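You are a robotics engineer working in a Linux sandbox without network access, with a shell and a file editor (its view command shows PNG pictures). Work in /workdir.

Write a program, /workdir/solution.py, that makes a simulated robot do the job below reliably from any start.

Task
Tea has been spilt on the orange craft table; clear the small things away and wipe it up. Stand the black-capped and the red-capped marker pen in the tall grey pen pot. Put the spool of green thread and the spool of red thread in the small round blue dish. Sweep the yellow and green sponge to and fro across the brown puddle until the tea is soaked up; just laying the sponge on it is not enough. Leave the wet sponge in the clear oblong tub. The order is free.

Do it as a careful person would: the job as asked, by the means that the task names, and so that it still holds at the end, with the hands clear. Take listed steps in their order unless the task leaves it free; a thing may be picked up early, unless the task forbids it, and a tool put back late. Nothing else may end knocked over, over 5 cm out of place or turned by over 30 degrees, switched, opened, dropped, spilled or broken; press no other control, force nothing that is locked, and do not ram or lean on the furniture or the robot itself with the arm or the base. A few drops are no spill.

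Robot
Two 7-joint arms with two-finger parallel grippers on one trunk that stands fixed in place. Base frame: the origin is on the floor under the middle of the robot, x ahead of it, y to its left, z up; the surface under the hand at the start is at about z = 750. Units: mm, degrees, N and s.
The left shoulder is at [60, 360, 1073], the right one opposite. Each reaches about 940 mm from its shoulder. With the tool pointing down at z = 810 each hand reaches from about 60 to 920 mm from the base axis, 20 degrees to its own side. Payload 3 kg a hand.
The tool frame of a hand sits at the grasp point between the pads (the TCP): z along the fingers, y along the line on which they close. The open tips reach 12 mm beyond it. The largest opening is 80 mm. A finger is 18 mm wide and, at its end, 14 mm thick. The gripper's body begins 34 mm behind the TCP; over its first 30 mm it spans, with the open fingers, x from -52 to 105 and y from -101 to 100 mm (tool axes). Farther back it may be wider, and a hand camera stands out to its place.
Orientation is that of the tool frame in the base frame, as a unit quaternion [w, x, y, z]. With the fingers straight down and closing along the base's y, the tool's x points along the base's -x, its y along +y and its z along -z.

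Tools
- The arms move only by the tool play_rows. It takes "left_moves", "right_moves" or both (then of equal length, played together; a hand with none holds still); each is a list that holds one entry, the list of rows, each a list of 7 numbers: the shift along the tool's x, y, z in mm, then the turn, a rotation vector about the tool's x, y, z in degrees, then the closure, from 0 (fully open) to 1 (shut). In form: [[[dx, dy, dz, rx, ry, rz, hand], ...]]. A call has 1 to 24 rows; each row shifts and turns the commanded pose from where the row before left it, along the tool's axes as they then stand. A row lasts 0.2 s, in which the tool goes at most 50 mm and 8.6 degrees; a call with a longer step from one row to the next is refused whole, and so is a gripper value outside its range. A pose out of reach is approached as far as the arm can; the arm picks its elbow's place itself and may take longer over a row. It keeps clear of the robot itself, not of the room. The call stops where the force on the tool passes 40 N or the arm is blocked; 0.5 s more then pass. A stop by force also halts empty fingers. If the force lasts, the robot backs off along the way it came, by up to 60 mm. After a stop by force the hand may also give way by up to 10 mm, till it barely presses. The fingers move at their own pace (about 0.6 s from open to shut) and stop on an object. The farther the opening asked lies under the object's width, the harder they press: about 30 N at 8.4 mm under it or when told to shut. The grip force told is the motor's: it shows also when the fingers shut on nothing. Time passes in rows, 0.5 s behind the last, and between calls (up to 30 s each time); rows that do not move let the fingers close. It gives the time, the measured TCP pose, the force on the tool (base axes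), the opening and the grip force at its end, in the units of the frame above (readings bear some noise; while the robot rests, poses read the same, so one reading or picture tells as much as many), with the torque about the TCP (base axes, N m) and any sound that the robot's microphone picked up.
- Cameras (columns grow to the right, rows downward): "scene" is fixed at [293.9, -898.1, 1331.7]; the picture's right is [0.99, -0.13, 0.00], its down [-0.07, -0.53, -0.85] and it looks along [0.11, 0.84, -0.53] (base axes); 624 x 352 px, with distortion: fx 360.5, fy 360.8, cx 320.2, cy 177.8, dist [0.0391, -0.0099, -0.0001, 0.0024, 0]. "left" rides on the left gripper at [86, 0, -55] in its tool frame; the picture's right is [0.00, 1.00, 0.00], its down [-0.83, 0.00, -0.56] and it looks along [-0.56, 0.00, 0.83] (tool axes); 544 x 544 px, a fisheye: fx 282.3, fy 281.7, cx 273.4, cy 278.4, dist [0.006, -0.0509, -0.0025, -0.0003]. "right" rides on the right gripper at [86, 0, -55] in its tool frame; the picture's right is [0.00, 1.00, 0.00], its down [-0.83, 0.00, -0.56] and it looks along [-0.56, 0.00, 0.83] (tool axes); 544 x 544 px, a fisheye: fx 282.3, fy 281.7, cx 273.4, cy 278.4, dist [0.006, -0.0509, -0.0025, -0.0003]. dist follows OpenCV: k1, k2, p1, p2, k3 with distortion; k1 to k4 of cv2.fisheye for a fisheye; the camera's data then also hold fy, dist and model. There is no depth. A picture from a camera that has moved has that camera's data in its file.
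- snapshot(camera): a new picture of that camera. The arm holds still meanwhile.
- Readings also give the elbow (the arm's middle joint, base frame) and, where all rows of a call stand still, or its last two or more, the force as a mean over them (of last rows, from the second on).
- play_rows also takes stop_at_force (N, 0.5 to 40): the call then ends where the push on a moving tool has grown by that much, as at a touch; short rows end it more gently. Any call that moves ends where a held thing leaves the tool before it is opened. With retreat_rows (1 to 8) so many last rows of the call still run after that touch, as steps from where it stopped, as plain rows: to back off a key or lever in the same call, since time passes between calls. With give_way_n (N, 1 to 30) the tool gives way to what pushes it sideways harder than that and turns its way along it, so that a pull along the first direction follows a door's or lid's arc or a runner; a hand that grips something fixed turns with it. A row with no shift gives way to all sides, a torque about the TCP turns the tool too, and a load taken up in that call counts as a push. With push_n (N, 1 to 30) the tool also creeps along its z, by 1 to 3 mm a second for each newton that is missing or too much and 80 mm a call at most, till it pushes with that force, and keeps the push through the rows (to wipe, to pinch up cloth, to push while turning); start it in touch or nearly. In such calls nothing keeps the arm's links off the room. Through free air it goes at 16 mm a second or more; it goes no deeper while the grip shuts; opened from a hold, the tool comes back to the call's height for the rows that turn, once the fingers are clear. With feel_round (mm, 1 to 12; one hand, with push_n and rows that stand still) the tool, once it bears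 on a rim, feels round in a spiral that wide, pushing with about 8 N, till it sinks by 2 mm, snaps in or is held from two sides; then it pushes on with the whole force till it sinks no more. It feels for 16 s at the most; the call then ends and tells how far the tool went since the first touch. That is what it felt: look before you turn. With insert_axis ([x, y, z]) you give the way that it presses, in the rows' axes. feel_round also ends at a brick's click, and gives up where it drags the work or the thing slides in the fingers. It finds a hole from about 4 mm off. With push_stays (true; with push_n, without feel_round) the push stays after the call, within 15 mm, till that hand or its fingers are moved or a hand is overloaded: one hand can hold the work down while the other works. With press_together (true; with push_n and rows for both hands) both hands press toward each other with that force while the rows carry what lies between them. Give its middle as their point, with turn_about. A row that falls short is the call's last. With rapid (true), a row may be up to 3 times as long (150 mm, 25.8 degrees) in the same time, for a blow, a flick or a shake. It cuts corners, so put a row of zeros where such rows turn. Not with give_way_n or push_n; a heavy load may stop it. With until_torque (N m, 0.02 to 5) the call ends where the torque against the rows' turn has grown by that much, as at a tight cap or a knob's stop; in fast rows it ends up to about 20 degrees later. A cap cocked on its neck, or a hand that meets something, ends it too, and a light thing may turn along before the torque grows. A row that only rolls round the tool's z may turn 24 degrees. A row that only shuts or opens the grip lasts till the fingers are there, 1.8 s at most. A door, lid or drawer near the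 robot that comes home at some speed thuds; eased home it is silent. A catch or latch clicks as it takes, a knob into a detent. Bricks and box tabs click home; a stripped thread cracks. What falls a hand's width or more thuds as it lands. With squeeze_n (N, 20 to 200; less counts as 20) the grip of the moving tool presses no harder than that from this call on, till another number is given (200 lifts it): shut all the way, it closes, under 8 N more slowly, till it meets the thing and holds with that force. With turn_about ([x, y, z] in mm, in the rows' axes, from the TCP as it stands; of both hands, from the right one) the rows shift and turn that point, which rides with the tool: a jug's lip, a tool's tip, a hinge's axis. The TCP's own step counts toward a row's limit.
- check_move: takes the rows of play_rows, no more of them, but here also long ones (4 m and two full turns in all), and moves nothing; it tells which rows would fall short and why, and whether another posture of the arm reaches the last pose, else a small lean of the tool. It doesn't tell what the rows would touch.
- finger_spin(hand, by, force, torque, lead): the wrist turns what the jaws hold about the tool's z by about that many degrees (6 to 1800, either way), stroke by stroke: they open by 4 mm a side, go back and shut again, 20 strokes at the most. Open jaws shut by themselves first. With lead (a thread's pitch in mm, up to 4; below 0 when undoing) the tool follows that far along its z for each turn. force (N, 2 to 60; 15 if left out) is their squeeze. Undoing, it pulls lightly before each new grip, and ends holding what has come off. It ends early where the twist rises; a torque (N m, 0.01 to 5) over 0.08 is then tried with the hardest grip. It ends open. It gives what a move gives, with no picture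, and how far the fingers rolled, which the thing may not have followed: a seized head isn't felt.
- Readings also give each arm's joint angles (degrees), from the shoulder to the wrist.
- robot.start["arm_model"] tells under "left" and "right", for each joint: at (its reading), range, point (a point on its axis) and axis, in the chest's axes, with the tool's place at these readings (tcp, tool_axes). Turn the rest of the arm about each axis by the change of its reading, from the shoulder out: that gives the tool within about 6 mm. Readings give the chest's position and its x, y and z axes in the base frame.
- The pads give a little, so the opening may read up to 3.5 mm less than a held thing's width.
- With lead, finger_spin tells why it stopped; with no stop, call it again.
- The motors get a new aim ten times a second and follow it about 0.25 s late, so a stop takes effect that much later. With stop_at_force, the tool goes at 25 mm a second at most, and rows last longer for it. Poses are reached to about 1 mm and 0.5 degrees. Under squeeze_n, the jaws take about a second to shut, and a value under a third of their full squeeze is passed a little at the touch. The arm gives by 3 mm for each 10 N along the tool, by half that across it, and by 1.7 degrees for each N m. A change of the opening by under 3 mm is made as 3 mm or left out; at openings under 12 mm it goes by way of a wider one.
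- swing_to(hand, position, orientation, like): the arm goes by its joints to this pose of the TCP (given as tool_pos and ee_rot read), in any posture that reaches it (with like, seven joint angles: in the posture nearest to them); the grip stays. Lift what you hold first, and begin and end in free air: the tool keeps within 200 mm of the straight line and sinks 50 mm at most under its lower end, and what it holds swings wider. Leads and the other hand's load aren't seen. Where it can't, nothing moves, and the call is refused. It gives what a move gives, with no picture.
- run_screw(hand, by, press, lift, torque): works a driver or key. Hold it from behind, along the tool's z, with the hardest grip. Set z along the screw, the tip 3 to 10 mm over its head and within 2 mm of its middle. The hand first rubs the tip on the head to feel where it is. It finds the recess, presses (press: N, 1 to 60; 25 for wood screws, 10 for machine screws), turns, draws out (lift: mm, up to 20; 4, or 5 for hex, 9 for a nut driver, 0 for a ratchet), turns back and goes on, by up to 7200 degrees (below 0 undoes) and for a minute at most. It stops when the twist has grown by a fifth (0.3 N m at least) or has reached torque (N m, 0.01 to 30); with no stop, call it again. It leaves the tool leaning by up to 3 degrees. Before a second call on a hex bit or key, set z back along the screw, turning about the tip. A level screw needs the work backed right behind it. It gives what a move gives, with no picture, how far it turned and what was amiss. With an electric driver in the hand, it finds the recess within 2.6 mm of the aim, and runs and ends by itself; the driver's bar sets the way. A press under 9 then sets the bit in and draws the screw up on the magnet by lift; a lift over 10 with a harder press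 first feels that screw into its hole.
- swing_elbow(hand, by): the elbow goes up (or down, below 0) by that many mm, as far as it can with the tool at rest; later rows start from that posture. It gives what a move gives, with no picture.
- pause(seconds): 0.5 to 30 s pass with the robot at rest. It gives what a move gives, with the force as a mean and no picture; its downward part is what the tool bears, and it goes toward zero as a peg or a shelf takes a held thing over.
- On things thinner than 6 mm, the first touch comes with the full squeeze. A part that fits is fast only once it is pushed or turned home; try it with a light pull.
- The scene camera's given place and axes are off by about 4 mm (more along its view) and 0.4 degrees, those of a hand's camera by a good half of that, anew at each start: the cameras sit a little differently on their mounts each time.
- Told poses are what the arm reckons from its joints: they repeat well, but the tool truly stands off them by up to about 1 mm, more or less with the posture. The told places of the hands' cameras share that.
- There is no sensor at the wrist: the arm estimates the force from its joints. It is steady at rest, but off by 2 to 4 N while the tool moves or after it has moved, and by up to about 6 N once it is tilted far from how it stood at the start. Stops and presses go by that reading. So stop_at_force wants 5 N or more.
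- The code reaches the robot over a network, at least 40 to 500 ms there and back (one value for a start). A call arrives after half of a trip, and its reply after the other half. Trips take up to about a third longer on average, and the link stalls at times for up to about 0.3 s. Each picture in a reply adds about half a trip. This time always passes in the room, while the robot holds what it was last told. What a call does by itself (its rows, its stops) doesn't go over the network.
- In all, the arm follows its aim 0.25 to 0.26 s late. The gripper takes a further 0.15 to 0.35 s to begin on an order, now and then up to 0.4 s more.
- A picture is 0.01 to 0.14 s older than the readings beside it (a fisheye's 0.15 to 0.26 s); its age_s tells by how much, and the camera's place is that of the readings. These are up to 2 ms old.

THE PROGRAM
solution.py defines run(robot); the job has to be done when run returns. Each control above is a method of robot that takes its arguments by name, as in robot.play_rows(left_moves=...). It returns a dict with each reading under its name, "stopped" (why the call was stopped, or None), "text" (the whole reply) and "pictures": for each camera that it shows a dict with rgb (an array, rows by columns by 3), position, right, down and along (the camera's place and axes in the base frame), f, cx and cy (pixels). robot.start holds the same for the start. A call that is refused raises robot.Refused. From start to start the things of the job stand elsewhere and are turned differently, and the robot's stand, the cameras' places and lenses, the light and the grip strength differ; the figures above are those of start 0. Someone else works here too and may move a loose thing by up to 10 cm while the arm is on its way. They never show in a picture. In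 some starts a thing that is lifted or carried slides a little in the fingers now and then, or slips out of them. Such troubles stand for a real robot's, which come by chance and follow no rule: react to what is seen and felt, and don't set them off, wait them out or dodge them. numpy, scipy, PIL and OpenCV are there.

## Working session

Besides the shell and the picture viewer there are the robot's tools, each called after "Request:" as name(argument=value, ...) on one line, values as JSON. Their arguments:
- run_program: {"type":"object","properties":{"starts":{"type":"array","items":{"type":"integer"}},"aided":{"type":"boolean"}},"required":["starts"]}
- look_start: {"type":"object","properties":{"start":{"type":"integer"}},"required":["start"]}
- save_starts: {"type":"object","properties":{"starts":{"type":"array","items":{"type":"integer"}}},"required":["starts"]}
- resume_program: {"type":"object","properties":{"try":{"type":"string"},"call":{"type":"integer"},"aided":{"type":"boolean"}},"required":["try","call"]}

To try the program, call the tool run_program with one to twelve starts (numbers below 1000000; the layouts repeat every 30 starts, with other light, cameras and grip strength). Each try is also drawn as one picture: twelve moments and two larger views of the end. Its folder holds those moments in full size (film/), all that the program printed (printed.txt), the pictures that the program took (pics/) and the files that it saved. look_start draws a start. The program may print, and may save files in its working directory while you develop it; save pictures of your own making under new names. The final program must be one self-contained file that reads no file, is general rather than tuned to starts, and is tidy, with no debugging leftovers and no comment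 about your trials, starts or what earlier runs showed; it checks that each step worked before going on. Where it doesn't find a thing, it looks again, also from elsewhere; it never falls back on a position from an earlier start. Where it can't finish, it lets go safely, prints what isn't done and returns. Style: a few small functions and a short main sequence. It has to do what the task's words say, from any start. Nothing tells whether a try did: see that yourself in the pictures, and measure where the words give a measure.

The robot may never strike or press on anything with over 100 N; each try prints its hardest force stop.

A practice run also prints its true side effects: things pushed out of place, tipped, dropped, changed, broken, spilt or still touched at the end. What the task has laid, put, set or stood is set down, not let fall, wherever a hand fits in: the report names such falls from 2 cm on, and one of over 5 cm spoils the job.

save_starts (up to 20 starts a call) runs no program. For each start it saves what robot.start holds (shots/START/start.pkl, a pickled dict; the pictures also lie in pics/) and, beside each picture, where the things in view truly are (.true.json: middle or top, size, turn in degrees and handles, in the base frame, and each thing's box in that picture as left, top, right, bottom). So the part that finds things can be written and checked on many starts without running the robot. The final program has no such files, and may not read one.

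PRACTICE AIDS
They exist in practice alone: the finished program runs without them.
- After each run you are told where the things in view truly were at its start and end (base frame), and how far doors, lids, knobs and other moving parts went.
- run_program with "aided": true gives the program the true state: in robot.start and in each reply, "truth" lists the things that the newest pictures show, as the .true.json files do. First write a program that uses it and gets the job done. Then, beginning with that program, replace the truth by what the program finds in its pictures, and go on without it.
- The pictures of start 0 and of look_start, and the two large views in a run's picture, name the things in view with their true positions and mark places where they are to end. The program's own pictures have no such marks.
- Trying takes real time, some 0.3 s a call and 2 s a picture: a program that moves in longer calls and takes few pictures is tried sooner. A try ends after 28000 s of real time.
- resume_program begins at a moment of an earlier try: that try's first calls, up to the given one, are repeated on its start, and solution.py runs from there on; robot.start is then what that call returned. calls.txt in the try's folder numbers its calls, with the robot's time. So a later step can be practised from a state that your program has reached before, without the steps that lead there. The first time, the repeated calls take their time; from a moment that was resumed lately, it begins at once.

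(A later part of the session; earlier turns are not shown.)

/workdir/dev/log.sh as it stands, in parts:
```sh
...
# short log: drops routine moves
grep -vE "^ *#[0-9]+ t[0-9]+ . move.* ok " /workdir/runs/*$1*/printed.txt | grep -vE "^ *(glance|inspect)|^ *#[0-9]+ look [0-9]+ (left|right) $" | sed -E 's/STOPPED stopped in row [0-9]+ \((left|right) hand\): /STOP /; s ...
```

Request:
run_program(starts=[150,151,152,153,154,155,164], aided=true)

```text
start 150: the program ran to its end; ended at 356 s after 178 calls; force stops 0; side effects: none; picture: runs/016_start150/film.png
truly, at the start (base frame, mm): marker pen middle [565.0, 419.0, 759.0], turned 120.0 degrees; pen pot middle [450.0, 520.0, 799.0], turned -155.0 degrees; marker pen middle [735.0, 345.0, 759.0], turned -113.0 degrees; thread spool middle [648.0, -322.0, 771.0], turned 12.0 degrees; dish for yarn ends middle [541.0, -235.0, 773.0], turned -80.0 degrees; thread spool middle [531.0, -419.0, 771.0], turned -148.0 degrees; sponge middle [478.0, -102.0, 766.0]; plastic tub middle [411.0, -430.0, 780.0], turned 69.0 degrees; yarn skein middle [695.0, -555.0, 798.0], turned 90.0 degrees; phone middle [886.0, -426.0, 755.0], turned 109.0 degrees; embroidery frame middle [895.0, -30.0, 787.0], turned 90.0 degrees
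truly, at the end (base frame, mm): marker pen middle [442.0, 511.0, 818.0], turned -129.0 degrees; pen pot middle [450.0, 520.0, 799.0], turned -155.0 degrees; marker pen middle [439.0, 545.0, 822.0], turned -67.0 degrees; thread spool middle [524.0, -237.0, 779.0], turned -10.0 degrees; dish for yarn ends middle [541.0, -235.0, 773.0], turned -80.0 degrees; thread spool middle [558.0, -232.0, 779.0], turned -148.0 degrees; sponge middle [408.0, -437.0, 770.0]; plastic tub middle [411.0, -430.0, 780.0], turned 69.0 degrees; yarn skein middle [695.0, -555.0, 798.0], turned 90.0 degrees; red yarn middle [695.0, 511.0, 753.0]; yarn skein middle [664.0, 700.0, 790.0], turned 90.0 degrees
truly, parts that move: phone holder's jaw slides from 0 (shut) to 20 (open) mm: -0 at the start, -0 to -0 on the way, -0 at the end
 1 -2] w47.8/3.2 q5-7 [-42  68 -35] model b69 r-34 sp369
    #160 t323 r move{'stop_at_force': 10} n2 -> (410,-431,837) lean(-44,17) yaw69 err0.7 ok F[ 2  1 -1] w47.8/3.2 q5-7 [-54  62 -20] model b58 r-22 sp361
    #161 t325 r move{'step': 1.5, 'stop_at_force': 6} n1 -> (411,-432,830) lean(-44,17) yaw69 err0.6 ok F[2 0 1] w47.8/3.4 q5-7 [-55  62 -18] model b58 r-21 sp359
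    #162 look 38 right tub L0.55
    #163 fingers 76 -> w76.0 f0.1
    #164 t330 r move{'step': 25} n2 -> (411,-432,938) lean(-5,2) yaw69 err1.2 ok F[0 1 1] w76.0/0.1 q5-7 [ -6  39 -74] model b39 r-73 sp434
  inspect ['right', 'sponge']
    #165 look 39 right 
    find tub: (411.3,-431.5,780.5) z[0.00,0.00,1.00] L0.83 err [ 0.3 -1.5  0.5]
    find sponge: (408.7,-438.1,766.0) z[0.00,0.00,1.00] L0.85 err [ 0.7 -1.1 -4. ]
survey []
  #166 t334 r move n6 -> (481,-479,1099) lean(-0,10) yaw-0 err1.3 ok F[2 0 1] w80.0/0.3 q5-7 [ -1  76 -15] model b76 r-14 sp261
  #167 t339 l move n9 -> (560,170,1101) lean(-0,10) yaw0 err0.7 ok F[-1  1  3] w80.0/0.1 q5-7 [ 2 78 20] model b78 r19 sp178
  #168 look 40 left 
  #169 t342 l move n6 -> (700,329,1080) lean(-0,10) yaw0 err0.8 ok F[-1 -1  0] w80.0/0.0 q5-7 [-12  84  10] model b83 r3 sp87
  #170 look 41 left 
  #171 t346 l move n7 -> (481,481,1099) lean(-0,10) yaw-0 err1.6 ok F[0 0 0] w80.0/0.2 q5-7 [  3  75 -19] model b76 r-14 sp262
  #172 look 42 left 
  #173 t350 r move n9 -> (559,-169,1101) lean(0,10) yaw0 err1.3 ok F[2 0 0] w80.0/0.1 q5-7 [ 2 78 19] model b78 r18 sp179
  #174 look 43 right 
  #175 t353 r move n6 -> (699,-331,1081) lean(-0,10) yaw-0 err1.0 ok F[2 2 1] w80.0/0.1 q5-7 [-8 83  8] model b83 r3 sp88
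  #176 look 44 right 
  #177 t356 r move n7 -> (480,-480,1100) lean(0,10) yaw-0 err0.5 ok F[2 1 2] w80.0/0.0 q5-7 [  0  75 -16] model b75 r-14 sp263
  #178 look 45 right 
  find pot: (449.8,518.5,799.0) z[0.00,0.00,1.00] L0.73 err [-0.2 -1.5  0. ]
  find dish: (539.6,-236.8,773.0) z[0.00,0.00,1.00] L0.80 err [-1.4 -1.8  0. ]
  find tub: (409.7,-431.4,780.5) z[0.00,0.00,1.00] L0.84 err [-1.3 -1.4  0.5]
  find black pen: (441.9,507.6,819.3) z[-0.26,-0.33,0.91] L0.58 err [-0.1 -3.4  1.3]
  find red pen: (440.4,540.1,825.0) z[0.00,-0.12,0.99] L0.50 err [ 1.4 -4.9  3. ]
  find green spool: (523.0,-238.3,779.2) z[0.00,0.00,1.00] L0.77 err [-1.  -1.3  0.2]
  find red spool: (556.3,-233.6,779.2) z[0.00,0.00,1.00] L0.74 err [-1.7 -1.6  0.2]
  find sponge: (406.3,-439.7,770.0) z[0.00,0.00,1.00] L0.63 err [-1.7 -2.7  0. ]
done
calls 178 pictures 45 cpu 71

start 151: the program ran to its end; ended at 325 s after 156 calls; force stops 0; side effects: none; picture: runs/016_start151/film.png
truly, at the start (base frame, mm): marker pen middle [637.0, 184.0, 759.0], turned -152.0 degrees; pen pot middle [523.0, 417.0, 799.0], turned -31.0 degrees; marker pen middle [685.0, 356.0, 759.0], turned -17.0 degrees; thread spool middle [733.0, -175.0, 771.0], turned -100.0 degrees; dish for yarn ends middle [737.0, -349.0, 773.0], turned -17.0 degrees; thread spool middle [626.0, -40.0, 771.0], turned 171.0 degrees; sponge middle [622.0, -325.0, 766.0]; plastic tub middle [586.0, -567.0, 780.0], turned -77.0 degrees
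truly, at the end (base frame, mm): marker pen middle [512.0, 412.0, 818.0], turned -151.0 degrees; pen pot middle [523.0, 417.0, 799.0], turned -30.0 degrees; marker pen middle [508.0, 441.0, 822.0], turned -56.0 degrees; thread spool middle [754.0, -349.0, 779.0], turned -99.0 degrees; dish for yarn ends middle [737.0, -349.0, 773.0], turned -17.0 degrees; thread spool middle [719.0, -349.0, 779.0], turned 171.0 degrees; sponge middle [584.0, -559.0, 770.0]; plastic tub middle [586.0, -567.0, 780.0], turned -77.0 degrees
, cpu 47)
    #137 t286 r move n1 -> (586,-564,941) lean(46,11) yaw-77 err0.9 ok F[-1  4  0] w47.9/3.4 q5-7 [41 96 28] model b90 r34 sp125
    #138 t292 r move{'stop_at_force': 10} n2 -> (587,-564,836) lean(46,10) yaw-77 err0.8 ok F[-2  3  2] w47.9/3.7 q5-7 [44 88 23] model b82 r30 sp124
    #139 t293 r move{'step': 1.5, 'stop_at_force': 6} n1 -> (586,-565,830) lean(46,10) yaw-77 err0.5 ok F[-1  2  4] w47.9/3.4 q5-7 [44 88 22] model b81 r29 sp123
    #140 look 34 right tub L0.64
    #141 fingers 76 -> w75.8 f0.1
    #142 t298 r move{'step': 25} n2 -> (584,-567,941) lean(5,1) yaw-77 err0.8 ok F[-1  0  0] w75.8/0.1 q5-7 [16 50 43] model b49 r51 sp227
  inspect ['right', 'sponge']
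    #143 look 35 right 
    find tub: (586.1,-564.5,780.5) z[0.00,0.00,1.00] L0.83 err [0.1 2.5 0.5]
    find sponge: (584.6,-557.4,766.0) z[0.00,0.00,1.00] L0.84 err [ 0.6  1.6 -4. ]
survey []
  #144 t303 r move n6 -> (479,-480,1099) lean(-0,10) yaw-0 err1.1 ok F[-2  0  0] w79.8/0.0 q5-7 [-10  76  -8] model b75 r-14 sp264
  #145 t308 l move n9 -> (560,170,1099) lean(0,10) yaw0 err1.0 ok F[0 0 1] w79.8/0.2 q5-7 [ 2 77 20] model b77 r19 sp179
  #146 look 36 left 
  #147 t311 l move n6 -> (701,329,1080) lean(0,10) yaw-0 err1.0 ok F[-1  1  2] w79.8/0.0 q5-7 [-7 84  7] model b83 r2 sp86
  #148 look 37 left 
  #149 t314 l move n7 -> (480,480,1099) lean(-0,10) yaw0 err1.3 ok F[0 2 1] w79.8/0.1 q5-7 [  0  75 -16] model b75 r-14 sp264
  #150 look 38 left 
  #151 t318 r move n9 -> (560,-170,1101) lean(-0,10) yaw-0 err0.7 ok F[0 0 1] w79.8/0.1 q5-7 [ 4 78 18] model b78 r19 sp178
  #152 look 39 right 
  #153 t322 r move n6 -> (700,-330,1079) lean(0,10) yaw0 err0.7 ok F[-1  0  0] w79.8/0.0 q5-7 [ 8 84 -2] model b83 r2 sp86
  #154 look 40 right 
  #155 t325 r move n7 -> (479,-480,1099) lean(0,10) yaw0 err0.8 ok F[1 0 0] w79.8/0.1 q5-7 [-9 76 -9] model b76 r-14 sp263
  #156 look 41 right 
  find pot: (523.7,417.9,799.0) z[0.00,0.00,1.00] L0.75 err [0.7 0.9 0. ]
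  find dish: (733.6,-348.0,773.0) z[0.00,0.00,1.00] L0.78 err [-3.4  1.   0. ]
  find tub: (584.3,-566.5,780.5) z[0.00,0.00,1.00] L0.86 err [-1.7  0.5  0.5]
  find black pen: (513.4,411.4,818.3) z[-0.40,-0.21,0.89] L0.60 err [ 1.4 -0.6  0.3]
  find red pen: (510.2,441.4,825.5) z[-0.02,0.00,1.00] L0.60 err [2.2 0.4 3.5]
  find green spool: (751.8,-349.1,779.2) z[0.00,0.00,1.00] L0.69 err [-2.2 -0.1  0.2]
  find red spool: (717.0,-348.4,779.2) z[0.00,0.00,1.00] L0.65 err [-2.   0.6  0.2]
  find sponge: NONE
done
calls 156 pictures 41 cpu 66

start 152: the program ran to its end; ended at 523 s after 213 calls; force stops 0; side effects: none; picture: runs/016_start152/film.png
truly, at the start (base frame, mm): marker pen middle [617.0, 503.0, 759.0], turned -177.0 degrees; pen pot middle [751.0, 464.0, 799.0], turned -76.0 degrees; marker pen middle [735.0, 246.0, 759.0], turned 25.0 degrees; thread spool middle [606.0, -100.0, 771.0], turned -93.0 degrees; dish for yarn ends middle [575.0, -377.0, 773.0], turned 66.0 degrees; thread spool middle [657.0, -286.0, 771.0], turned 143.0 degrees; sponge middle [578.0, -173.0, 766.0]; plastic tub middle [593.0, -557.0, 780.0], turned -71.0 degrees
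truly, at the end (base frame, mm): marker pen middle [747.0, 458.0, 818.0], turned -105.0 degrees; pen pot middle [751.0, 469.0, 799.0], turned -75.0 degrees; marker pen middle [729.0, 484.0, 822.0], turned -48.0 degrees; thread spool middle [587.0, -366.0, 779.0], turned -93.0 degrees; dish for yarn ends middle [575.0, -377.0, 773.0], turned 66.0 degrees; thread spool middle [560.0, -390.0, 779.0], turned 143.0 degrees; sponge middle [596.0, -564.0, 770.0]; plastic tub middle [593.0, -557.0, 780.0], turned -71.0 degrees
 q5-7 [-82  39 -56] model b38 r-55 sp276
    #195 t480 r move{'stop_at_force': 10} n2 -> (593,-558,836) lean(-44,-15) yaw109 err0.9 ok F[-1  1  1] w47.9/3.5 q5-7 [-95  40 -40] model b38 r-38 sp254
    #196 t482 r move{'step': 1.5, 'stop_at_force': 6} n1 -> (594,-557,830) lean(-44,-15) yaw109 err1.0 ok F[0 1 2] w47.9/3.2 q5-7 [-96  40 -40] model b38 r-37 sp252
    #197 look 44 right tub L0.66
    #198 fingers 76 -> w75.8 f0.1
    #199 t489 r move{'step': 25} n2 -> (595,-555,941) lean(-5,-2) yaw109 err0.9 ok F[0 0 0] w75.8/0.0 q5-7 [ -12   41 -120] model b40 r-124 sp245
  inspect ['right', 'sponge']
    #200 look 45 right 
    find tub: (593.8,-556.7,780.5) z[0.00,0.00,1.00] L0.81 err [0.8 0.3 0.5]
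    find sponge: (596.3,-563.7,766.0) z[0.00,0.00,1.00] L0.84 err [ 0.3  0.3 -4. ]
survey []
  #201 t496 r move n8 -> (480,-480,1101) lean(-0,10) yaw0 err0.8 ok F[ 0  0 -1] w79.8/0.0 q5-7 [  3  76 -19] model b76 r-14 sp261
  #202 t500 l move n9 -> (560,170,1101) lean(-0,10) yaw0 err0.8 ok F[-1  0  0] w80.0/0.1 q5-7 [ 2 77 20] model b78 r19 sp178
  #203 look 46 left 
  #204 t504 l move n6 -> (700,330,1080) lean(-0,10) yaw-0 err0.1 ok F[-1  1  0] w80.0/0.1 q5-7 [-9 83  8] model b83 r2 sp88
  #205 look 47 left 
  #206 t509 l move n7 -> (481,480,1101) lean(0,10) yaw-0 err1.3 ok F[ 0 -1  1] w80.0/0.1 q5-7 [  0  76 -17] model b76 r-14 sp262
  #207 look 48 left 
  #208 t514 r move n9 -> (561,-171,1100) lean(0,10) yaw-0 err1.6 ok F[-1  0  1] w79.8/0.0 q5-7 [ 2 78 20] model b78 r19 sp177
  #209 look 49 right 
  #210 t518 r move n6 -> (700,-331,1080) lean(0,10) yaw-0 err1.3 ok F[ 0  0 -1] w79.8/0.1 q5-7 [-14  84  11] model b83 r2 sp87
  #211 look 50 right 
  #212 t522 r move n7 -> (479,-479,1100) lean(-0,10) yaw-0 err1.0 ok F[-1  1 -1] w79.8/0.1 q5-7 [  4  75 -20] model b75 r-14 sp264
  #213 look 51 right 
  find pot: (752.5,469.9,799.0) z[0.00,0.00,1.00] L0.72 err [1.5 0.9 0. ]
  find dish: (574.2,-375.7,773.0) z[0.00,0.00,1.00] L0.82 err [-0.8  1.3  0. ]
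  find tub: (593.7,-555.3,780.5) z[0.00,0.00,1.00] L0.81 err [0.7 1.7 0.5]
  find black pen: (750.2,458.2,817.9) z[-0.18,-0.42,0.89] L0.68 err [ 3.2  0.2 -0.1]
  find red pen: (728.7,482.6,825.5) z[0.01,-0.00,1.00] L0.75 err [-0.3 -1.4  3.5]
  find green spool: (586.7,-365.2,779.2) z[0.00,0.00,1.00] L0.79 err [-0.3  0.8  0.2]
  find red spool: (560.0,-388.6,779.2) z[0.00,0.00,1.00] L0.71 err [-0.   1.4  0.2]
  find sponge: (597.3,-564.7,766.0) z[0.00,0.00,1.00] L0.51 err [ 1.3 -0.7 -4. ]
done
calls 213 pictures 51 cpu 74

start 153: the program ran to its end; ended at 446 s after 200 calls; force stops 0; side effects: none; picture: runs/016_start153/film.png
truly, at the start (base frame, mm): marker pen middle [627.0, 223.0, 759.0], turned 6.0 degrees; pen pot middle [734.0, 631.0, 799.0], turned 36.0 degrees; marker pen middle [753.0, 340.0, 759.0], turned -32.0 degrees; thread spool middle [542.0, -171.0, 771.0], turned -116.0 degrees; dish for yarn ends middle [676.0, -315.0, 773.0], turned -9.0 degrees; thread spool middle [548.0, -323.0, 771.0], turned 2.0 degrees; sponge middle [652.0, -108.0, 766.0]; plastic tub middle [724.0, -526.0, 780.0], turned 130.0 degrees
truly, at the end (base frame, mm): marker pen middle [735.0, 624.0, 815.0], turned -49.0 degrees; pen pot middle [734.0, 631.0, 799.0], turned 36.0 degrees; marker pen middle [746.0, 649.0, 821.0], turned -40.0 degrees; thread spool middle [659.0, -315.0, 779.0], turned -116.0 degrees; dish for yarn ends middle [676.0, -315.0, 773.0], turned -9.0 degrees; thread spool middle [692.0, -315.0, 779.0], turned 4.0 degrees; sponge middle [717.0, -518.0, 770.0]; plastic tub middle [724.0, -526.0, 780.0], turned 130.0 degrees
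truly, parts that move: dial turns from 0 (shut) to 355 (open) degrees: 0 at the start, 0 to 0 on the way, 0 at the end
1 t407 r move n1 -> (718,-520,938) lean(25,21) yaw-50 err0.9 ok F[ 2 -1 -1] w48.0/3.6 q5-7 [ 16 100  30] model b100 r30 sp22
    #182 t412 r move{'stop_at_force': 10} n2 -> (717,-519,836) lean(26,21) yaw-50 err0.5 ok F[ 2 -1 -2] w48.0/3.5 q5-7 [16 91 28] model b91 r27 sp26
    #183 t414 r move{'step': 1.5, 'stop_at_force': 6} n1 -> (717,-520,829) lean(25,22) yaw-50 err0.3 ok F[ 2  0 -1] w48.0/3.1 q5-7 [16 91 28] model b91 r28 sp24
    #184 look 53 right tub L0.42
    #185 fingers 76 -> w75.9 f0.0
    #186 t418 r move{'step': 25} n2 -> (714,-521,939) lean(4,3) yaw-49 err1.1 ok F[ 2  0 -1] w75.9/0.1 q5-7 [ 6 60 31] model b59 r33 sp115
  inspect ['right', 'sponge']
    #187 look 54 right 
    find tub: (721.8,-525.4,780.5) z[0.00,0.00,1.00] L0.83 err [-2.2  0.6  0.5]
    find sponge: (715.5,-518.5,766.0) z[0.00,0.00,1.00] L0.84 err [-1.5 -0.5 -4. ]
survey []
  #188 t423 r move n8 -> (480,-479,1100) lean(-0,10) yaw-0 err0.9 ok F[2 0 0] w80.1/0.0 q5-7 [ -4  76 -13] model b76 r-14 sp263
  #189 t428 l move n9 -> (559,169,1100) lean(0,10) yaw-0 err1.3 ok F[-1  0  2] w80.1/0.0 q5-7 [ 3 78 19] model b78 r19 sp178
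  #190 look 55 left 
  #191 t431 l move n6 -> (700,331,1081) lean(0,10) yaw-0 err1.3 ok F[ 0 -2  2] w80.1/0.2 q5-7 [ 4 83  0] model b83 r2 sp88
  #192 look 56 left 
  #193 t434 l move n7 -> (480,479,1101) lean(-0,10) yaw0 err1.5 ok F[-1  0  1] w80.1/0.1 q5-7 [ -6  76 -10] model b76 r-14 sp262
  #194 look 57 left 
  #195 t439 r move n9 -> (560,-170,1100) lean(-0,10) yaw0 err0.5 ok F[1 0 0] w80.1/0.1 q5-7 [ 3 78 19] model b78 r19 sp178
  #196 look 58 right 
  #197 t442 r move n6 -> (700,-331,1080) lean(-0,10) yaw0 err0.7 ok F[1 0 0] w80.1/0.1 q5-7 [-2 83  4] model b83 r2 sp88
  #198 look 59 right 
  #199 t446 r move n7 -> (480,-479,1100) lean(0,10) yaw-0 err1.0 ok F[1 0 0] w80.1/0.1 q5-7 [ -3  76 -14] model b76 r-14 sp262
  #200 look 60 right 
  find pot: (732.3,628.7,799.0) z[0.00,0.00,1.00] L0.64 err [-1.7 -2.3  0. ]
  find dish: (671.7,-316.2,773.0) z[0.00,0.00,1.00] L0.81 err [-4.3 -1.2  0. ]
  find tub: (720.3,-527.0,780.5) z[0.00,0.00,1.00] L0.81 err [-3.7 -1.   0.5]
  find black pen: (732.6,620.8,815.0) z[0.34,-0.41,0.84] L0.66 err [-2.4 -3.2  0. ]
  find red pen: (738.9,638.3,816.0) z[0.26,0.44,0.86] L0.43 err [ -7.1 -10.7  -5. ]
  find green spool: (655.3,-316.1,779.2) z[0.00,0.00,1.00] L0.72 err [-3.7 -1.1  0.2]
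  find red spool: (687.3,-315.7,779.2) z[0.00,0.00,1.00] L0.63 err [-4.7 -0.7  0.2]
  find sponge: NONE
done
calls 200 pictures 60 cpu 107

start 154: the program ran to its end; ended at 335 s after 173 calls; force stops 0; side effects: none; picture: runs/016_start154/film.png
truly, at the start (base frame, mm): marker pen middle [454.0, 315.0, 759.0], turned 61.0 degrees; pen pot middle [421.0, 640.0, 799.0], turned 155.0 degrees; marker pen middle [646.0, 164.0, 759.0], turned 63.0 degrees; thread spool middle [526.0, -250.0, 771.0], turned 167.0 degrees; dish for yarn ends middle [603.0, -336.0, 773.0], turned -109.0 degrees; thread spool middle [586.0, 0.0, 771.0], turned -107.0 degrees; sponge middle [428.0, -211.0, 766.0]; plastic tub middle [479.0, -491.0, 780.0], turned -25.0 degrees
truly, at the end (base frame, mm): marker pen middle [426.0, 641.0, 816.0], turned -19.0 degrees; pen pot middle [421.0, 640.0, 799.0], turned 155.0 degrees; marker pen middle [424.0, 617.0, 820.0], turned -9.0 degrees; thread spool middle [586.0, -336.0, 779.0], turned 167.0 degrees; dish for yarn ends middle [603.0, -336.0, 773.0], turned -109.0 degrees; thread spool middle [621.0, -333.0, 779.0], turned -106.0 degrees; sponge middle [472.0, -488.0, 770.0]; plastic tub middle [479.0, -491.0, 780.0], turned -25.0 degrees; yarn skein middle [745.0, -505.0, 798.0], turned 90.0 degrees; red yarn middle [745.0, 561.0, 753.0]
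'tub']  (call 153, cpu 47)
    #154 t298 r move n1 -> (481,-489,940) lean(21,42) yaw-26 err0.9 ok F[-1  0 -1] w47.8/3.3 q5-7 [ 5 95  4] model b95 r5 sp184
    #155 t303 r move{'stop_at_force': 10} n2 -> (480,-490,837) lean(21,42) yaw-25 err0.6 ok F[2 0 0] w47.8/3.1 q5-7 [ 5 84  3] model b84 r3 sp188
    #156 t305 r move{'step': 1.5, 'stop_at_force': 6} n1 -> (480,-490,829) lean(20,43) yaw-26 err0.3 ok F[1 0 1] w47.8/3.8 q5-7 [ 5 83  4] model b83 r4 sp187
    #157 look 38 right tub L0.50
    #158 fingers 76 -> w75.9 f0.0
    #159 t310 r move{'step': 25} n2 -> (481,-487,941) lean(2,4) yaw-26 err0.7 ok F[ 1 -1  1] w75.9/0.1 q5-7 [ 1 45  8] model b45 r8 sp341
  inspect ['right', 'sponge']
    #160 look 39 right 
    find tub: (480.7,-489.4,780.5) z[0.00,0.00,1.00] L0.84 err [1.7 1.6 0.5]
    find sponge: (474.3,-486.4,766.0) z[0.00,0.00,1.00] L0.85 err [ 2.3  1.6 -4. ]
survey []
  #161 t314 r move n6 -> (480,-480,1099) lean(0,10) yaw-0 err0.6 ok F[1 1 1] w79.9/0.0 q5-7 [ -3  76 -14] model b76 r-14 sp263
  #162 t318 l move n9 -> (561,170,1099) lean(0,10) yaw0 err1.4 ok F[0 1 0] w79.9/0.1 q5-7 [ 2 78 20] model b78 r19 sp177
  #163 look 40 left 
  #164 t321 l move n6 -> (700,331,1079) lean(-0,10) yaw0 err1.3 ok F[2 1 0] w79.9/0.1 q5-7 [-11  84  10] model b83 r2 sp87
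  #165 look 41 left 
  #166 t325 l move n7 -> (479,479,1101) lean(-0,10) yaw0 err1.5 ok F[1 0 1] w79.9/0.2 q5-7 [  3  76 -19] model b76 r-14 sp262
  #167 look 42 left 
  #168 t329 r move n9 -> (558,-170,1099) lean(-0,10) yaw0 err1.9 ok F[ 0  0 -1] w79.9/0.2 q5-7 [ 3 77 19] model b77 r18 sp180
  #169 look 43 right 
  #170 t332 r move n6 -> (700,-331,1081) lean(0,10) yaw-0 err1.1 ok F[-1  0  0] w79.9/0.0 q5-7 [-3 83  5] model b83 r2 sp87
  #171 look 44 right 
  #172 t335 r move n7 -> (480,-478,1100) lean(0,10) yaw-0 err1.6 ok F[ 0 -1  0] w79.9/0.1 q5-7 [ -2  76 -14] model b76 r-14 sp263
  #173 look 45 right 
  find pot: (421.5,641.4,799.0) z[0.00,0.00,1.00] L0.68 err [0.5 1.4 0. ]
  find dish: (604.6,-333.0,773.0) z[0.00,0.00,1.00] L0.81 err [1.6 3.  0. ]
  find tub: (480.1,-487.8,780.5) z[0.00,0.00,1.00] L0.80 err [1.1 3.2 0.5]
  find black pen: (427.2,642.1,816.0) z[0.47,-0.21,0.86] L0.39 err [ 1.2  1.1 -0. ]
  find red pen: (425.5,619.4,821.1) z[0.35,-0.07,0.93] L0.61 err [1.5 2.4 1.1]
  find green spool: (588.1,-332.8,779.2) z[0.00,0.00,1.00] L0.79 err [2.1 3.2 0.2]
  find red spool: (622.3,-330.5,779.2) z[0.00,0.00,1.00] L0.69 err [1.3 2.5 0.2]
  find sponge: NONE
done
calls 173 pictures 45 cpu 67

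start 155: the program ran to its end; ended at 444 s after 195 calls; force stops 0; side effects: none; picture: runs/016_start155/film.png
truly, at the start (base frame, mm): marker pen middle [850.0, 350.0, 759.0], turned -153.0 degrees; pen pot middle [706.0, 513.0, 799.0], turned -105.0 degrees; marker pen middle [757.0, 184.0, 759.0], turned -159.0 degrees; thread spool middle [910.0, -398.0, 771.0], turned -151.0 degrees; dish for yarn ends middle [693.0, -537.0, 773.0], turned 101.0 degrees; thread spool middle [682.0, -210.0, 771.0], turned -30.0 degrees; sponge middle [755.0, -113.0, 766.0]; plastic tub middle [586.0, -361.0, 780.0], turned 132.0 degrees
truly, at the end (base frame, mm): marker pen middle [694.0, 506.0, 818.0], turned -132.0 degrees; pen pot middle [704.0, 514.0, 799.0], turned -104.0 degrees; marker pen middle [693.0, 538.0, 822.0], turned -97.0 degrees; thread spool middle [693.0, -552.0, 779.0], turned 155.0 degrees; dish for yarn ends middle [693.0, -537.0, 773.0], turned 101.0 degrees; thread spool middle [693.0, -519.0, 779.0], turned -105.0 degrees; sponge middle [581.0, -355.0, 770.0]; plastic tub middle [586.0, -361.0, 780.0], turned 132.0 degrees
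truly, parts that move: dial turns from 0 (shut) to 355 (open) degrees: 0 at the start, 0 to 0 on the way, 0 at the end
1) yaw-48 err0.4 ok F[0 3 3] w47.8/4.0 q5-7 [30 92 26] model b91 r28 sp146
    #177 t411 r move{'stop_at_force': 10} n2 -> (585,-361,836) lean(35,31) yaw-48 err1.0 ok F[-1  1  3] w47.8/3.1 q5-7 [31 84 22] model b82 r24 sp146
    #178 t413 r move{'step': 1.5, 'stop_at_force': 6} n1 -> (586,-361,829) lean(35,31) yaw-48 err0.2 ok F[2 2 4] w48.1/3.5 q5-7 [32 83 22] model b81 r24 sp145
    #179 look 48 right tub L0.45
    #180 fingers 76 -> w75.9 f0.0
    #181 t418 r move{'step': 25} n2 -> (588,-359,942) lean(4,3) yaw-48 err1.6 ok F[0 0 3] w75.9/0.1 q5-7 [ 7 47 42] model b47 r44 sp260
  inspect ['right', 'sponge']
    #182 look 49 right 
    find tub: (586.1,-361.0,780.5) z[0.00,0.00,1.00] L0.73 err [0.1 0.  0.5]
    find sponge: (581.6,-355.3,766.0) z[0.00,0.00,1.00] L0.85 err [ 0.6 -0.3 -4. ]
survey []
  #183 t422 r move n6 -> (480,-479,1100) lean(0,10) yaw-0 err0.7 ok F[2 2 0] w80.1/0.1 q5-7 [ -7  76 -10] model b76 r-14 sp262
  #184 t426 l move n9 -> (559,170,1098) lean(0,10) yaw-0 err1.7 ok F[-1  0 -2] w80.1/0.1 q5-7 [ 3 77 19] model b77 r18 sp180
  #185 look 50 left 
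  #186 t430 l move n6 -> (700,331,1080) lean(-0,10) yaw0 err0.8 ok F[ 0 -1 -1] w80.1/0.0 q5-7 [-3 83  5] model b83 r2 sp87
  #187 look 51 left 
  #188 t433 l move n7 -> (479,479,1101) lean(0,10) yaw0 err1.3 ok F[1 0 0] w80.1/0.0 q5-7 [ -3  76 -14] model b76 r-14 sp262
  #189 look 52 left 
  #190 t437 r move n9 -> (559,-170,1100) lean(-0,10) yaw0 err1.4 ok F[-2  1  1] w80.1/0.0 q5-7 [ 3 78 19] model b78 r19 sp179
  #191 look 53 right 
  #192 t440 r move n6 -> (700,-330,1080) lean(-0,10) yaw0 err0.4 ok F[-1  1  0] w80.1/0.0 q5-7 [ 4 83  0] model b83 r2 sp87
  #193 look 54 right 
  #194 t444 r move n7 -> (479,-479,1099) lean(0,10) yaw-0 err1.8 ok F[0 3 1] w80.1/0.0 q5-7 [ -6  76 -10] model b75 r-14 sp264
  #195 look 55 right 
  find pot: (703.8,512.8,799.0) z[0.00,0.00,1.00] L0.75 err [-0.2 -1.2  0. ]
  find dish: (691.5,-536.9,773.0) z[0.00,0.00,1.00] L0.77 err [-1.5  0.1  0. ]
  find tub: (586.5,-360.6,780.5) z[0.00,0.00,1.00] L0.84 err [0.5 0.4 0.5]
  find black pen: (693.5,504.1,818.2) z[-0.31,-0.33,0.89] L0.64 err [-0.5 -1.9  0.2]
  find red pen: (690.8,534.3,825.5) z[0.00,-0.03,1.00] L0.61 err [-2.2 -3.7  3.5]
  find green spool: (692.3,-554.6,779.2) z[0.00,0.00,1.00] L0.68 err [-0.7 -2.6  0.2]
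  find red spool: (692.2,-520.0,779.2) z[0.00,0.00,1.00] L0.60 err [-0.8 -1.   0.2]
  find sponge: (581.6,-355.5,766.0) z[0.00,0.00,1.00] L0.65 err [ 0.6 -0.5 -4. ]
done
calls 195 pictures 55 cpu 99

start 164: the program ran to its end; ended at 533 s after 248 calls; force stops 0; side effects: none; picture: runs/016_start164/film.png
truly, at the start (base frame, mm): marker pen middle [539.0, 251.0, 759.0], turned -78.0 degrees; pen pot middle [691.0, 662.0, 799.0], turned 157.0 degrees; marker pen middle [730.0, 121.0, 759.0], turned -64.0 degrees; thread spool middle [682.0, -174.0, 771.0], turned 179.0 degrees; dish for yarn ends middle [694.0, -327.0, 773.0], turned -75.0 degrees; thread spool middle [598.0, -148.0, 771.0], turned 179.0 degrees; sponge middle [751.0, -74.0, 766.0]; plastic tub middle [542.0, -315.0, 780.0], turned 6.0 degrees
truly, at the end (base frame, mm): marker pen middle [692.0, 649.0, 818.0], turned -76.0 degrees; pen pot middle [691.0, 662.0, 799.0], turned 157.0 degrees; marker pen middle [707.0, 681.0, 821.0], turned -72.0 degrees; thread spool middle [675.0, -329.0, 779.0], turned 180.0 degrees; dish for yarn ends middle [694.0, -327.0, 773.0], turned -75.0 degrees; thread spool middle [706.0, -324.0, 779.0], turned -175.0 degrees; sponge middle [533.0, -316.0, 770.0]; plastic tub middle [542.0, -315.0, 780.0], turned 6.0 degrees
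ove n1 -> (541,-315,940) lean(-6,47) yaw6 err0.4 ok F[-2 -4  1] w47.6/3.6 q5-7 [ -8 100   6] model b100 r-0 sp139
    #230 t501 r move{'stop_at_force': 10} n2 -> (540,-315,837) lean(-5,47) yaw6 err0.6 ok F[-2 -2  1] w47.6/3.9 q5-7 [-10  90   7] model b89 r-1 sp145
    #231 t503 r move{'step': 1.5, 'stop_at_force': 6} n1 -> (541,-314,830) lean(-5,47) yaw6 err1.5 ok F[-2 -3  2] w47.6/3.5 q5-7 [-10  89   8] model b88 r-0 sp143
    #232 look 64 right tub L0.35
    #233 fingers 76 -> w75.7 f0.0
    #234 t508 r move{'step': 25} n2 -> (541,-315,941) lean(-0,5) yaw6 err0.9 ok F[-2 -1 -1] w75.7/0.0 q5-7 [-1 47  1] model b47 r-1 sp297
  inspect ['right', 'sponge']
    #235 look 65 right 
    find tub: (540.5,-314.9,780.5) z[0.00,0.00,1.00] L0.80 err [-1.5  0.1  0.5]
    find sponge: (532.3,-315.9,766.0) z[0.00,0.00,1.00] L0.84 err [-0.7  0.1 -4. ]
survey []
  #236 t511 r move n6 -> (480,-480,1099) lean(-0,10) yaw0 err1.0 ok F[ 0 -1 -1] w79.6/0.2 q5-7 [  0  76 -17] model b76 r-14 sp263
  #237 t516 l move n9 -> (561,170,1099) lean(0,10) yaw0 err1.4 ok F[-1  1  0] w80.0/0.1 q5-7 [ 2 78 20] model b77 r19 sp178
  #238 look 66 left 
  #239 t518 l move n6 -> (700,331,1079) lean(0,10) yaw-0 err1.7 ok F[-3  1  0] w80.0/0.0 q5-7 [-10  84   9] model b83 r2 sp87
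  #240 look 67 left 
  #241 t522 l move n7 -> (479,480,1101) lean(0,10) yaw0 err1.9 ok F[-1  0  0] w80.0/0.0 q5-7 [  1  76 -18] model b76 r-14 sp263
  #242 look 68 left 
  #243 t526 r move n9 -> (561,-170,1101) lean(0,10) yaw-0 err1.6 ok F[ 0 -2  1] w79.6/0.0 q5-7 [ 2 78 20] model b78 r19 sp177
  #244 look 69 right 
  #245 t529 r move n6 -> (699,-331,1079) lean(0,10) yaw-0 err1.3 ok F[ 0 -1  1] w79.6/0.1 q5-7 [-9 84  8] model b83 r2 sp88
  #246 look 70 right 
  #247 t533 r move n7 -> (479,-479,1100) lean(0,10) yaw0 err1.6 ok F[ 0 -2  0] w79.6/0.1 q5-7 [  1  76 -17] model b76 r-14 sp263
  #248 look 71 right 
  find pot: (690.0,663.1,799.0) z[0.00,0.00,1.00] L0.70 err [-1.   1.1  0. ]
  find dish: (691.7,-326.8,773.0) z[0.00,0.00,1.00] L0.80 err [-2.3  0.2  0. ]
  find tub: (541.0,-314.5,780.5) z[0.00,0.00,1.00] L0.77 err [-1.   0.5  0.5]
  find black pen: (690.9,648.8,818.0) z[0.09,-0.45,0.89] L0.62 err [-1.1 -0.2 -0. ]
  find red pen: (699.3,678.5,822.7) z[0.23,0.16,0.96] L0.39 err [-7.7 -2.5  1.7]
  find green spool: (673.4,-329.5,779.2) z[0.00,0.00,1.00] L0.68 err [-1.6 -0.5  0.2]
  find red spool: (703.6,-324.4,779.2) z[0.00,0.00,1.00] L0.60 err [-2.4 -0.4  0.2]
  find sponge: NONE
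done
calls 248 pictures 71 cpu 128
```

```bash
cd /workdir; for r in 150 151 152 153 154 155 164; do echo == $r; grep -nE "tea [0-9]|!!|trying|SET_ASIDE|STOPPED|SOUND|NONE|NOT SEEN|SHORT|^ *survey|elbow|check:" runs/016_start$r/printed.txt | sed -E 's/STOPPED stopped in row [0-9]+ \((left|right) hand\): /STOP /; s/; the commanded pose.*//' | cut -c1-150 | sed -E 's/ +/ /g' | tr '\n' '|'; echo; done
```

```text
== 150
1:survey []|23: tea 1336 spots (array([324., -72.]), array([600., 174.]))|38:SET_ASIDE ['left'] (call 21, cpu 17)|146: find green spool: NONE|164: find green spool: NONE|199: find green spool: NONE|200: find red spool: NONE|215: SET_ASIDE ['right'] (call 136, cpu 48)|226: tea 0 spots |258:survey []|
== 151
1:survey []|23: tea 1298 spots (array([492., -84.]), array([750., 168.]))|82: held red pen NOT SEEN L0.26|158: !! best_option OutOfReach('the left hand has no way there')|159: !! pick OutOfReach('the left hand has no way there')|171: find green spool: NONE|185: SET_ASIDE ['right'] (call 115, cpu 44)|196: tea 0 spots |204: find red spool: NONE|229:survey []|250: find sponge: NONE|
== 152
1:survey []|23: tea 1090 spots (array([588., -66.]), array([780., 174.]))|38:SET_ASIDE ['left'] (call 21, cpu 18)|95:SET_ASIDE ['left'] (call 57, cpu 24)|227: SET_ASIDE ['left'] (call 145, cpu 47)|238: tea 39 spots (array([548., 74.]), array([812., 122.]))|259: SET_ASIDE ['left'] (call 170, cpu 51)|270: tea 0 spots |303:survey []|
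== 153
1:survey []|23: tea 1143 spots (array([582., -66.]), array([798., 174.]))|37: STOP the held thing left the tool|38: !! move Setback('the black pen slipped out')|39: !! pick Setback('the black pen slipped out')|40: !! put_away Setback('the black pen slipped out')|42:trying again: the black pen slipped out|44: survey []|109: !! pick Setback('the red pen is not between the fingers')|110: !! put_away Setback('the red pen is not between the fingers')|112:trying again: the red pen is not between the fingers|114: survey []|173: find red pen: NONE|242: find red spool: NONE|270: SET_ASIDE ['left'] (call 157, cpu 83)|281: tea 0 spots |316:survey []|337: find sponge: NONE|
== 154
1:survey []|23: tea 1235 spots (array([396., -24.]), array([642., 228.]))|71:SET_ASIDE ['left'] (call 41, cpu 21)|146: find green spool: NONE|207: SET_ASIDE ['right'] (call 132, cpu 44)|218: tea 0 spots |250:survey []|271: find sponge: NONE|
== 155
1:survey []|23: tea 1200 spots (array([582., -84.]), array([804., 174.]))|47: STOP the held thing left the tool|48: !! move Setback('the black pen slipped out')|49: !! let_down Setback('the black pen slipped out')|50: !! put_away Setback('the black pen slipped out')|52:trying again: the black pen slipped out|53: survey []|87: STOP the held thing left the tool|88: !! move Setback('the red pen slipped out')|89: !! pick Setback('the red pen slipped out')|90: !! put_away Setback('the red pen slipped out')|92:trying again: the red pen slipped out|94: survey []|180: find green spool: NONE|216: find red spool: NONE|246: SET_ASIDE ['left'] (call 152, cpu 76)|257: tea 0 spots |290:survey []|
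== 164
1:survey []|23: tea 1198 spots (array([504., -30.]), array([732., 222.]))|39: STOP the held thing left the tool|40: !! move Setback('the black pen slipped out')|41: !! put_away Setback('the black pen slipped out')|43:trying again: the black pen slipped out|45: survey []|81: STOP the held thing left the tool|82: !! move Setback('the black pen slipped out')|83: !! put_away Setback('the black pen slipped out')|85:trying again: the black pen slipped out|87: survey []|123: STOP the held thing left the tool|124: SOUND ['heard: thud']|125: !! move Setback('the black pen slipped out')|126: !! put_away Setback('the black pen slipped out')|128:trying again: the black pen slipped out|129: survey []|197:SET_ASIDE ['left'] (call 109, cpu 75)|204: STOP the force on the tool changed by as much as was asked|273: find green spool: NONE|290: find green spool: NONE|310: find red spool: NONE|314: find red spool: NONE|344: SET_ASIDE ['left'] (call 206, cpu 106)|355: tea 0 spots |388:survey []|409: find sponge: NONE|
```

```bash
cd /workdir && f(){ sed -n "$2p" runs/016_start$1/printed.txt | grep -vE "glance|find (pot|dish|tub|green|red spool|sponge)" | sed -E 's/; the commanded pose.*//; s/q5-7.*//' | cut -c1-170; }; echo 164; f 164 25,40; f 164 63,82; f 164 105,125; f 164 147,180; echo 153; f 153 25,38;  f 153 62,64; f 153 98,110; echo 155;  f 155 25,48; f 155 71,88;  f 155 112,117
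```

```text
164
  PICK ['left', 'black pen']  (call 13, cpu 17)
    option c15 (549,205,767) lean(39,8) yaw-78 op46
    #15 t42 l move n9 -> (548,204,869) lean(39,8) yaw-78 err2.4 ok F[-2  3  1] w80.0/0.0 
      #16 look 7 left 
      find black pen: (538.6,251.9,759.0) z[0.20,-0.98,0.00] L0.87 err [-0.4  0.9  0. ]
    option c0 (548,206,767) lean(39,8) yaw-78 op46
    #18 t48 l move{'stop_at_force': 10} n2 -> (549,206,767) lean(39,8) yaw-79 err0.4 ok F[-2  2  1] w46.0/0.0 
      #19 look 8 left 
      find black pen: (538.2,252.7,759.0) z[0.21,-0.98,0.00] L0.77 err [-0.8  1.7  0. ]
    #20 fingers 0 -> w19.1 f30.4
    #21 t51 l move{'step': 20} n1 -> (548,206,796) lean(39,8) yaw-78 err0.8 ok F[-2  3  0] w19.1/31.0 
  option c16 (691,658,868) lean(-35,-9) yaw-75 op32
  STOPPED stopped in row 5 (left hand): the held thing left the tool
  !! move Setback('the black pen slipped out')
PUT_AWAY ['black pen']  (call 36, cpu 35)
  PICK ['left', 'black pen']  (call 36, cpu 35)
    option c15 (560,232,767) lean(39,8) yaw-78 op46
    #38 t98 l move n8 -> (560,232,867) lean(39,9) yaw-78 err0.9 ok F[-2  2  1] w79.6/0.0 
      #39 look 15 left 
      find black pen: (550.0,278.5,759.0) z[0.21,-0.98,0.00] L0.87 err [-0.   0.5  0. ]
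    option c0 (560,232,767) lean(39,8) yaw-78 op46
    #41 t103 l move{'stop_at_force': 10} n2 -> (560,232,768) lean(39,8) yaw-78 err1.1 ok F[-2  3  2] w45.6/0.0 
      #42 look 16 left 
      find black pen: (549.8,279.1,759.0) z[0.21,-0.98,0.00] L0.77 err [-0.2  1.1  0. ]
    #43 fingers 0 -> w19.1 f31.1
    #44 t107 l move{'step': 20} n1 -> (560,232,798) lean(39,8) yaw-78 err0.1 ok F[-2  2 -1] w19.1/30.8 
  option c16 (691,658,868) lean(-35,-9) yaw-75 op32
  STOPPED stopped in row 8 (left hand): the held thing left the tool
  !! move Setback('the black pen slipped out')
PUT_AWAY ['black pen']  (call 59, cpu 54)
  PICK ['left', 'black pen']  (call 59, cpu 54)
    option c15 (594,331,767) lean(39,9) yaw-77 op46
    #61 t153 l move n8 -> (595,330,868) lean(39,9) yaw-78 err1.4 ok F[-2  2  0] w80.0/0.1 
      #62 look 23 left 
      find black pen: (584.1,376.2,759.0) z[0.22,-0.98,0.00] L0.88 err [0.1 0.2 0. ]
    option c0 (594,330,767) lean(39,9) yaw-78 op46
    #64 t159 l move{'stop_at_force': 10} n2 -> (594,331,767) lean(39,8) yaw-77 err0.5 ok F[-3  1  1] w45.6/0.1 
      #65 look 24 left 
      find black pen: (583.6,377.5,759.0) z[0.22,-0.98,0.00] L0.76 err [-0.4  1.5  0. ]
    #66 fingers 0 -> w19.5 f31.3
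    #67 t163 l move{'step': 20} n1 -> (594,331,796) lean(39,8) yaw-77 err0.3 ok F[-2  4 -1] w19.5/31.0 
  option c16 (691,658,868) lean(-35,-9) yaw-75 op32
  STOPPED stopped in row 15 (left hand): the held thing left the tool
  SOUND ['heard: thud']
  !! move Setback('the black pen slipped out')
PUT_AWAY ['black pen']  (call 81, cpu 71)
  PICK ['left', 'black pen']  (call 81, cpu 71)
    option c15 (689,473,767) lean(39,9) yaw-77 op46
    #83 t209 l move n8 -> (689,472,867) lean(39,9) yaw-77 err1.0 ok F[-2  3  1] w80.0/0.1 
      #84 look 31 left 
      find black pen: (679.4,518.4,759.0) z[0.24,-0.97,0.00] L0.86 err [0.4 0.4 0. ]
    option c0 (690,473,767) lean(39,9) yaw-76 op46
    #86 t215 l move{'stop_at_force': 10} n2 -> (691,472,766) lean(39,9) yaw-77 err0.7 ok F[-2  3  1] w46.0/0.0 
      #87 look 32 left 
      find black pen: (679.0,519.7,759.0) z[0.23,-0.97,0.00] L0.73 err [-0.   1.7  0. ]
    #88 fingers 0 -> w19.5 f31.1
    #89 t218 l move{'step': 20} n1 -> (691,473,797) lean(39,9) yaw-77 err0.3 ok F[-3  3  0] w19.5/31.4 
  option c16 (692,658,868) lean(-35,-9) yaw-75 op32
  #91 t223 l move n9 -> (690,658,1018) lean(-24,-7) yaw-75 err1.4 ok F[0 0 1] w18.7/31.4 
    held black pen: [31.1  0.  36. ] tilt50.0 -> [26.9  0.  43.7] tilt50.0 L0.74
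    #92 look 33 left pot L0.58
  option c2 (690,662,869) lean(-35,-9) yaw-75 op32
  LET_DOWN ['left', 'pot']  (call 93, cpu 73)
    #94 t226 l move n1 -> (690,662,1017) lean(-35,-9) yaw-75 err0.5 ok F[-1 -1  1] w18.7/30.9 
    #95 t232 l move{'stop_at_force': 10} n2 -> (689,662,876) lean(-35,-9) yaw-75 err0.4 ok F[0 0 2] w18.7/31.0 
    #96 t234 l move{'step': 1.5, 'stop_at_force': 6} n1 -> (690,662,870) lean(-34,-9) yaw-75 err1.1 ok F[1 0 1] w18.7/31.1 
    held black pen: [26.9  0.  43.7] tilt50.0 -> [27.   0.  43.6] tilt50.0 L0.51
    #97 look 34 left pot L0.47
    #98 fingers 32 -> w32.0 f0.0
    #99 t238 l move{'step': 25} n2 -> (689,658,1018) lean(-24,-7) yaw-75 err1.2 ok F[-1 -1 -2] w32.0/0.0 
  inspect ['left', 'black pen']
    #100 look 35 left 
153
  PICK ['left', 'black pen']  (call 13, cpu 17)
    option c10 (672,227,767) lean(-4,40) yaw6 op46
    #15 t43 l move n8 -> (673,228,866) lean(-4,40) yaw6 err1.4 ok F[-3 -2  2] w80.1/0.0 
      #16 look 7 left 
      find black pen: (623.9,223.7,759.0) z[0.99,0.10,0.00] L0.85 err [-3.1  0.7  0. ]
    option c0 (671,229,767) lean(-4,40) yaw6 op46
    #18 t49 l move{'stop_at_force': 10} n2 -> (670,229,766) lean(-4,40) yaw6 err0.6 ok F[-1 -2  1] w46.0/0.1 
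      #19 look 8 left 
      find black pen: (624.3,224.5,759.0) z[0.99,0.11,0.00] L0.75 err [-2.7  1.5  0. ]
    #20 fingers 0 -> w19.6 f24.3
    STOPPED stopped in row 3 (left hand): the held thing left the tool
    !! move Setback('the black pen slipped out')
  PICK ['left', 'red pen']  (call 52, cpu 40)
    option c65 (781,319,764) lean(-0,-0) yaw-33 op46
    #54 t134 l move n9 -> (780,319,863) lean(0,-0) yaw-33 err1.0 ok F[0 0 0] w80.1/0.0 
      #55 look 20 left 
      find red pen: (750.9,342.2,759.0) z[0.84,-0.54,0.00] L0.80 err [-2.1  2.2  0. ]
    option c55 (780,323,764) lean(-0,-0) yaw-33 op46
    #57 t140 l move{'stop_at_force': 10} n2 -> (780,323,764) lean(0,-0) yaw-33 err0.6 ok F[-1 -1  2] w46.0/0.0 
      #58 look 21 left 
      find red pen: (706.2,417.8,759.0) z[0.85,-0.53,0.00] L0.73 err [-1.8  2.8  0. ]
    !! pick Setback('the red pen is not between the fingers')
  !! put_away Setback('the red pen is not between the fingers')
155
  PICK ['left', 'black pen']  (call 13, cpu 16)
    option c40 (808,327,767) lean(18,-36) yaw-153 op46
    #16 t45 l move n10 -> (808,330,866) lean(18,-35) yaw-153 err3.0 ok F[0 1 0] w80.1/0.1 
      #17 look 7 left 
      find black pen: (850.9,348.2,759.0) z[-0.89,-0.46,0.00] L0.87 err [ 0.9 -1.8  0. ]
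    option c19 (809,327,767) lean(18,-36) yaw-153 op46
    #19 t50 l move{'stop_at_force': 10} n2 -> (810,327,767) lean(18,-36) yaw-153 err1.0 ok F[ 0  1 -1] w46.0/0.0 
      #20 look 8 left 
      find black pen: (850.5,348.3,759.0) z[-0.89,-0.46,0.00] L0.76 err [ 0.5 -1.7  0. ]
    #21 fingers 0 -> w19.0 f36.4
    #22 t54 l move{'step': 20} n1 -> (809,327,797) lean(19,-36) yaw-153 err0.4 ok F[ 1 -1  0] w19.0/36.0 
  option c17 (701,508,868) lean(-25,25) yaw-135 op32
  #24 t59 l move n8 -> (701,509,1016) lean(-18,18) yaw-135 err1.5 ok F[ 0 -1 -2] w19.0/35.7 
    held black pen: [31.1 -0.  36. ] tilt50.0 -> [28.  -0.  39.6] tilt50.6 L0.71
    #25 look 9 left pot L0.83
  option c3 (705,512,868) lean(-26,26) yaw-135 op32
  LET_DOWN ['left', 'pot']  (call 26, cpu 18)
    #27 t61 l move n1 -> (705,512,1016) lean(-26,26) yaw-135 err0.2 ok F[ 0 -2 -1] w19.0/35.7 
    STOPPED stopped in row 5 (left hand): the held thing left the tool
    !! move Setback('the black pen slipped out')
PUT_AWAY ['red pen']  (call 41, cpu 36)
  PICK ['left', 'red pen']  (call 41, cpu 36)
    option c33 (713,165,767) lean(14,-37) yaw-159 op46
    #44 t115 l move n10 -> (713,166,866) lean(14,-38) yaw-159 err0.9 ok F[0 1 0] w80.1/0.1 
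      #45 look 16 left 
      find red pen: (757.1,182.2,759.0) z[-0.93,-0.36,0.00] L0.84 err [ 0.1 -1.8  0. ]
    option c12 (713,165,767) lean(15,-37) yaw-159 op46
    #47 t121 l move{'stop_at_force': 10} n2 -> (713,165,767) lean(15,-37) yaw-159 err0.9 ok F[ 1  1 -1] w46.0/0.0 
      #48 look 17 left 
      find red pen: (756.8,181.7,759.0) z[-0.93,-0.36,0.00] L0.71 err [-0.2 -2.3  0. ]
    #49 fingers 0 -> w19.2 f35.7
    STOPPED stopped in row 3 (left hand): the held thing left the tool
    !! move Setback('the red pen slipped out')
PUT_AWAY ['red pen']  (call 64, cpu 53)
  PICK ['left', 'red pen']  (call 64, cpu 53)
    option c31 (710,159,767) lean(15,-37) yaw-158 op46
```

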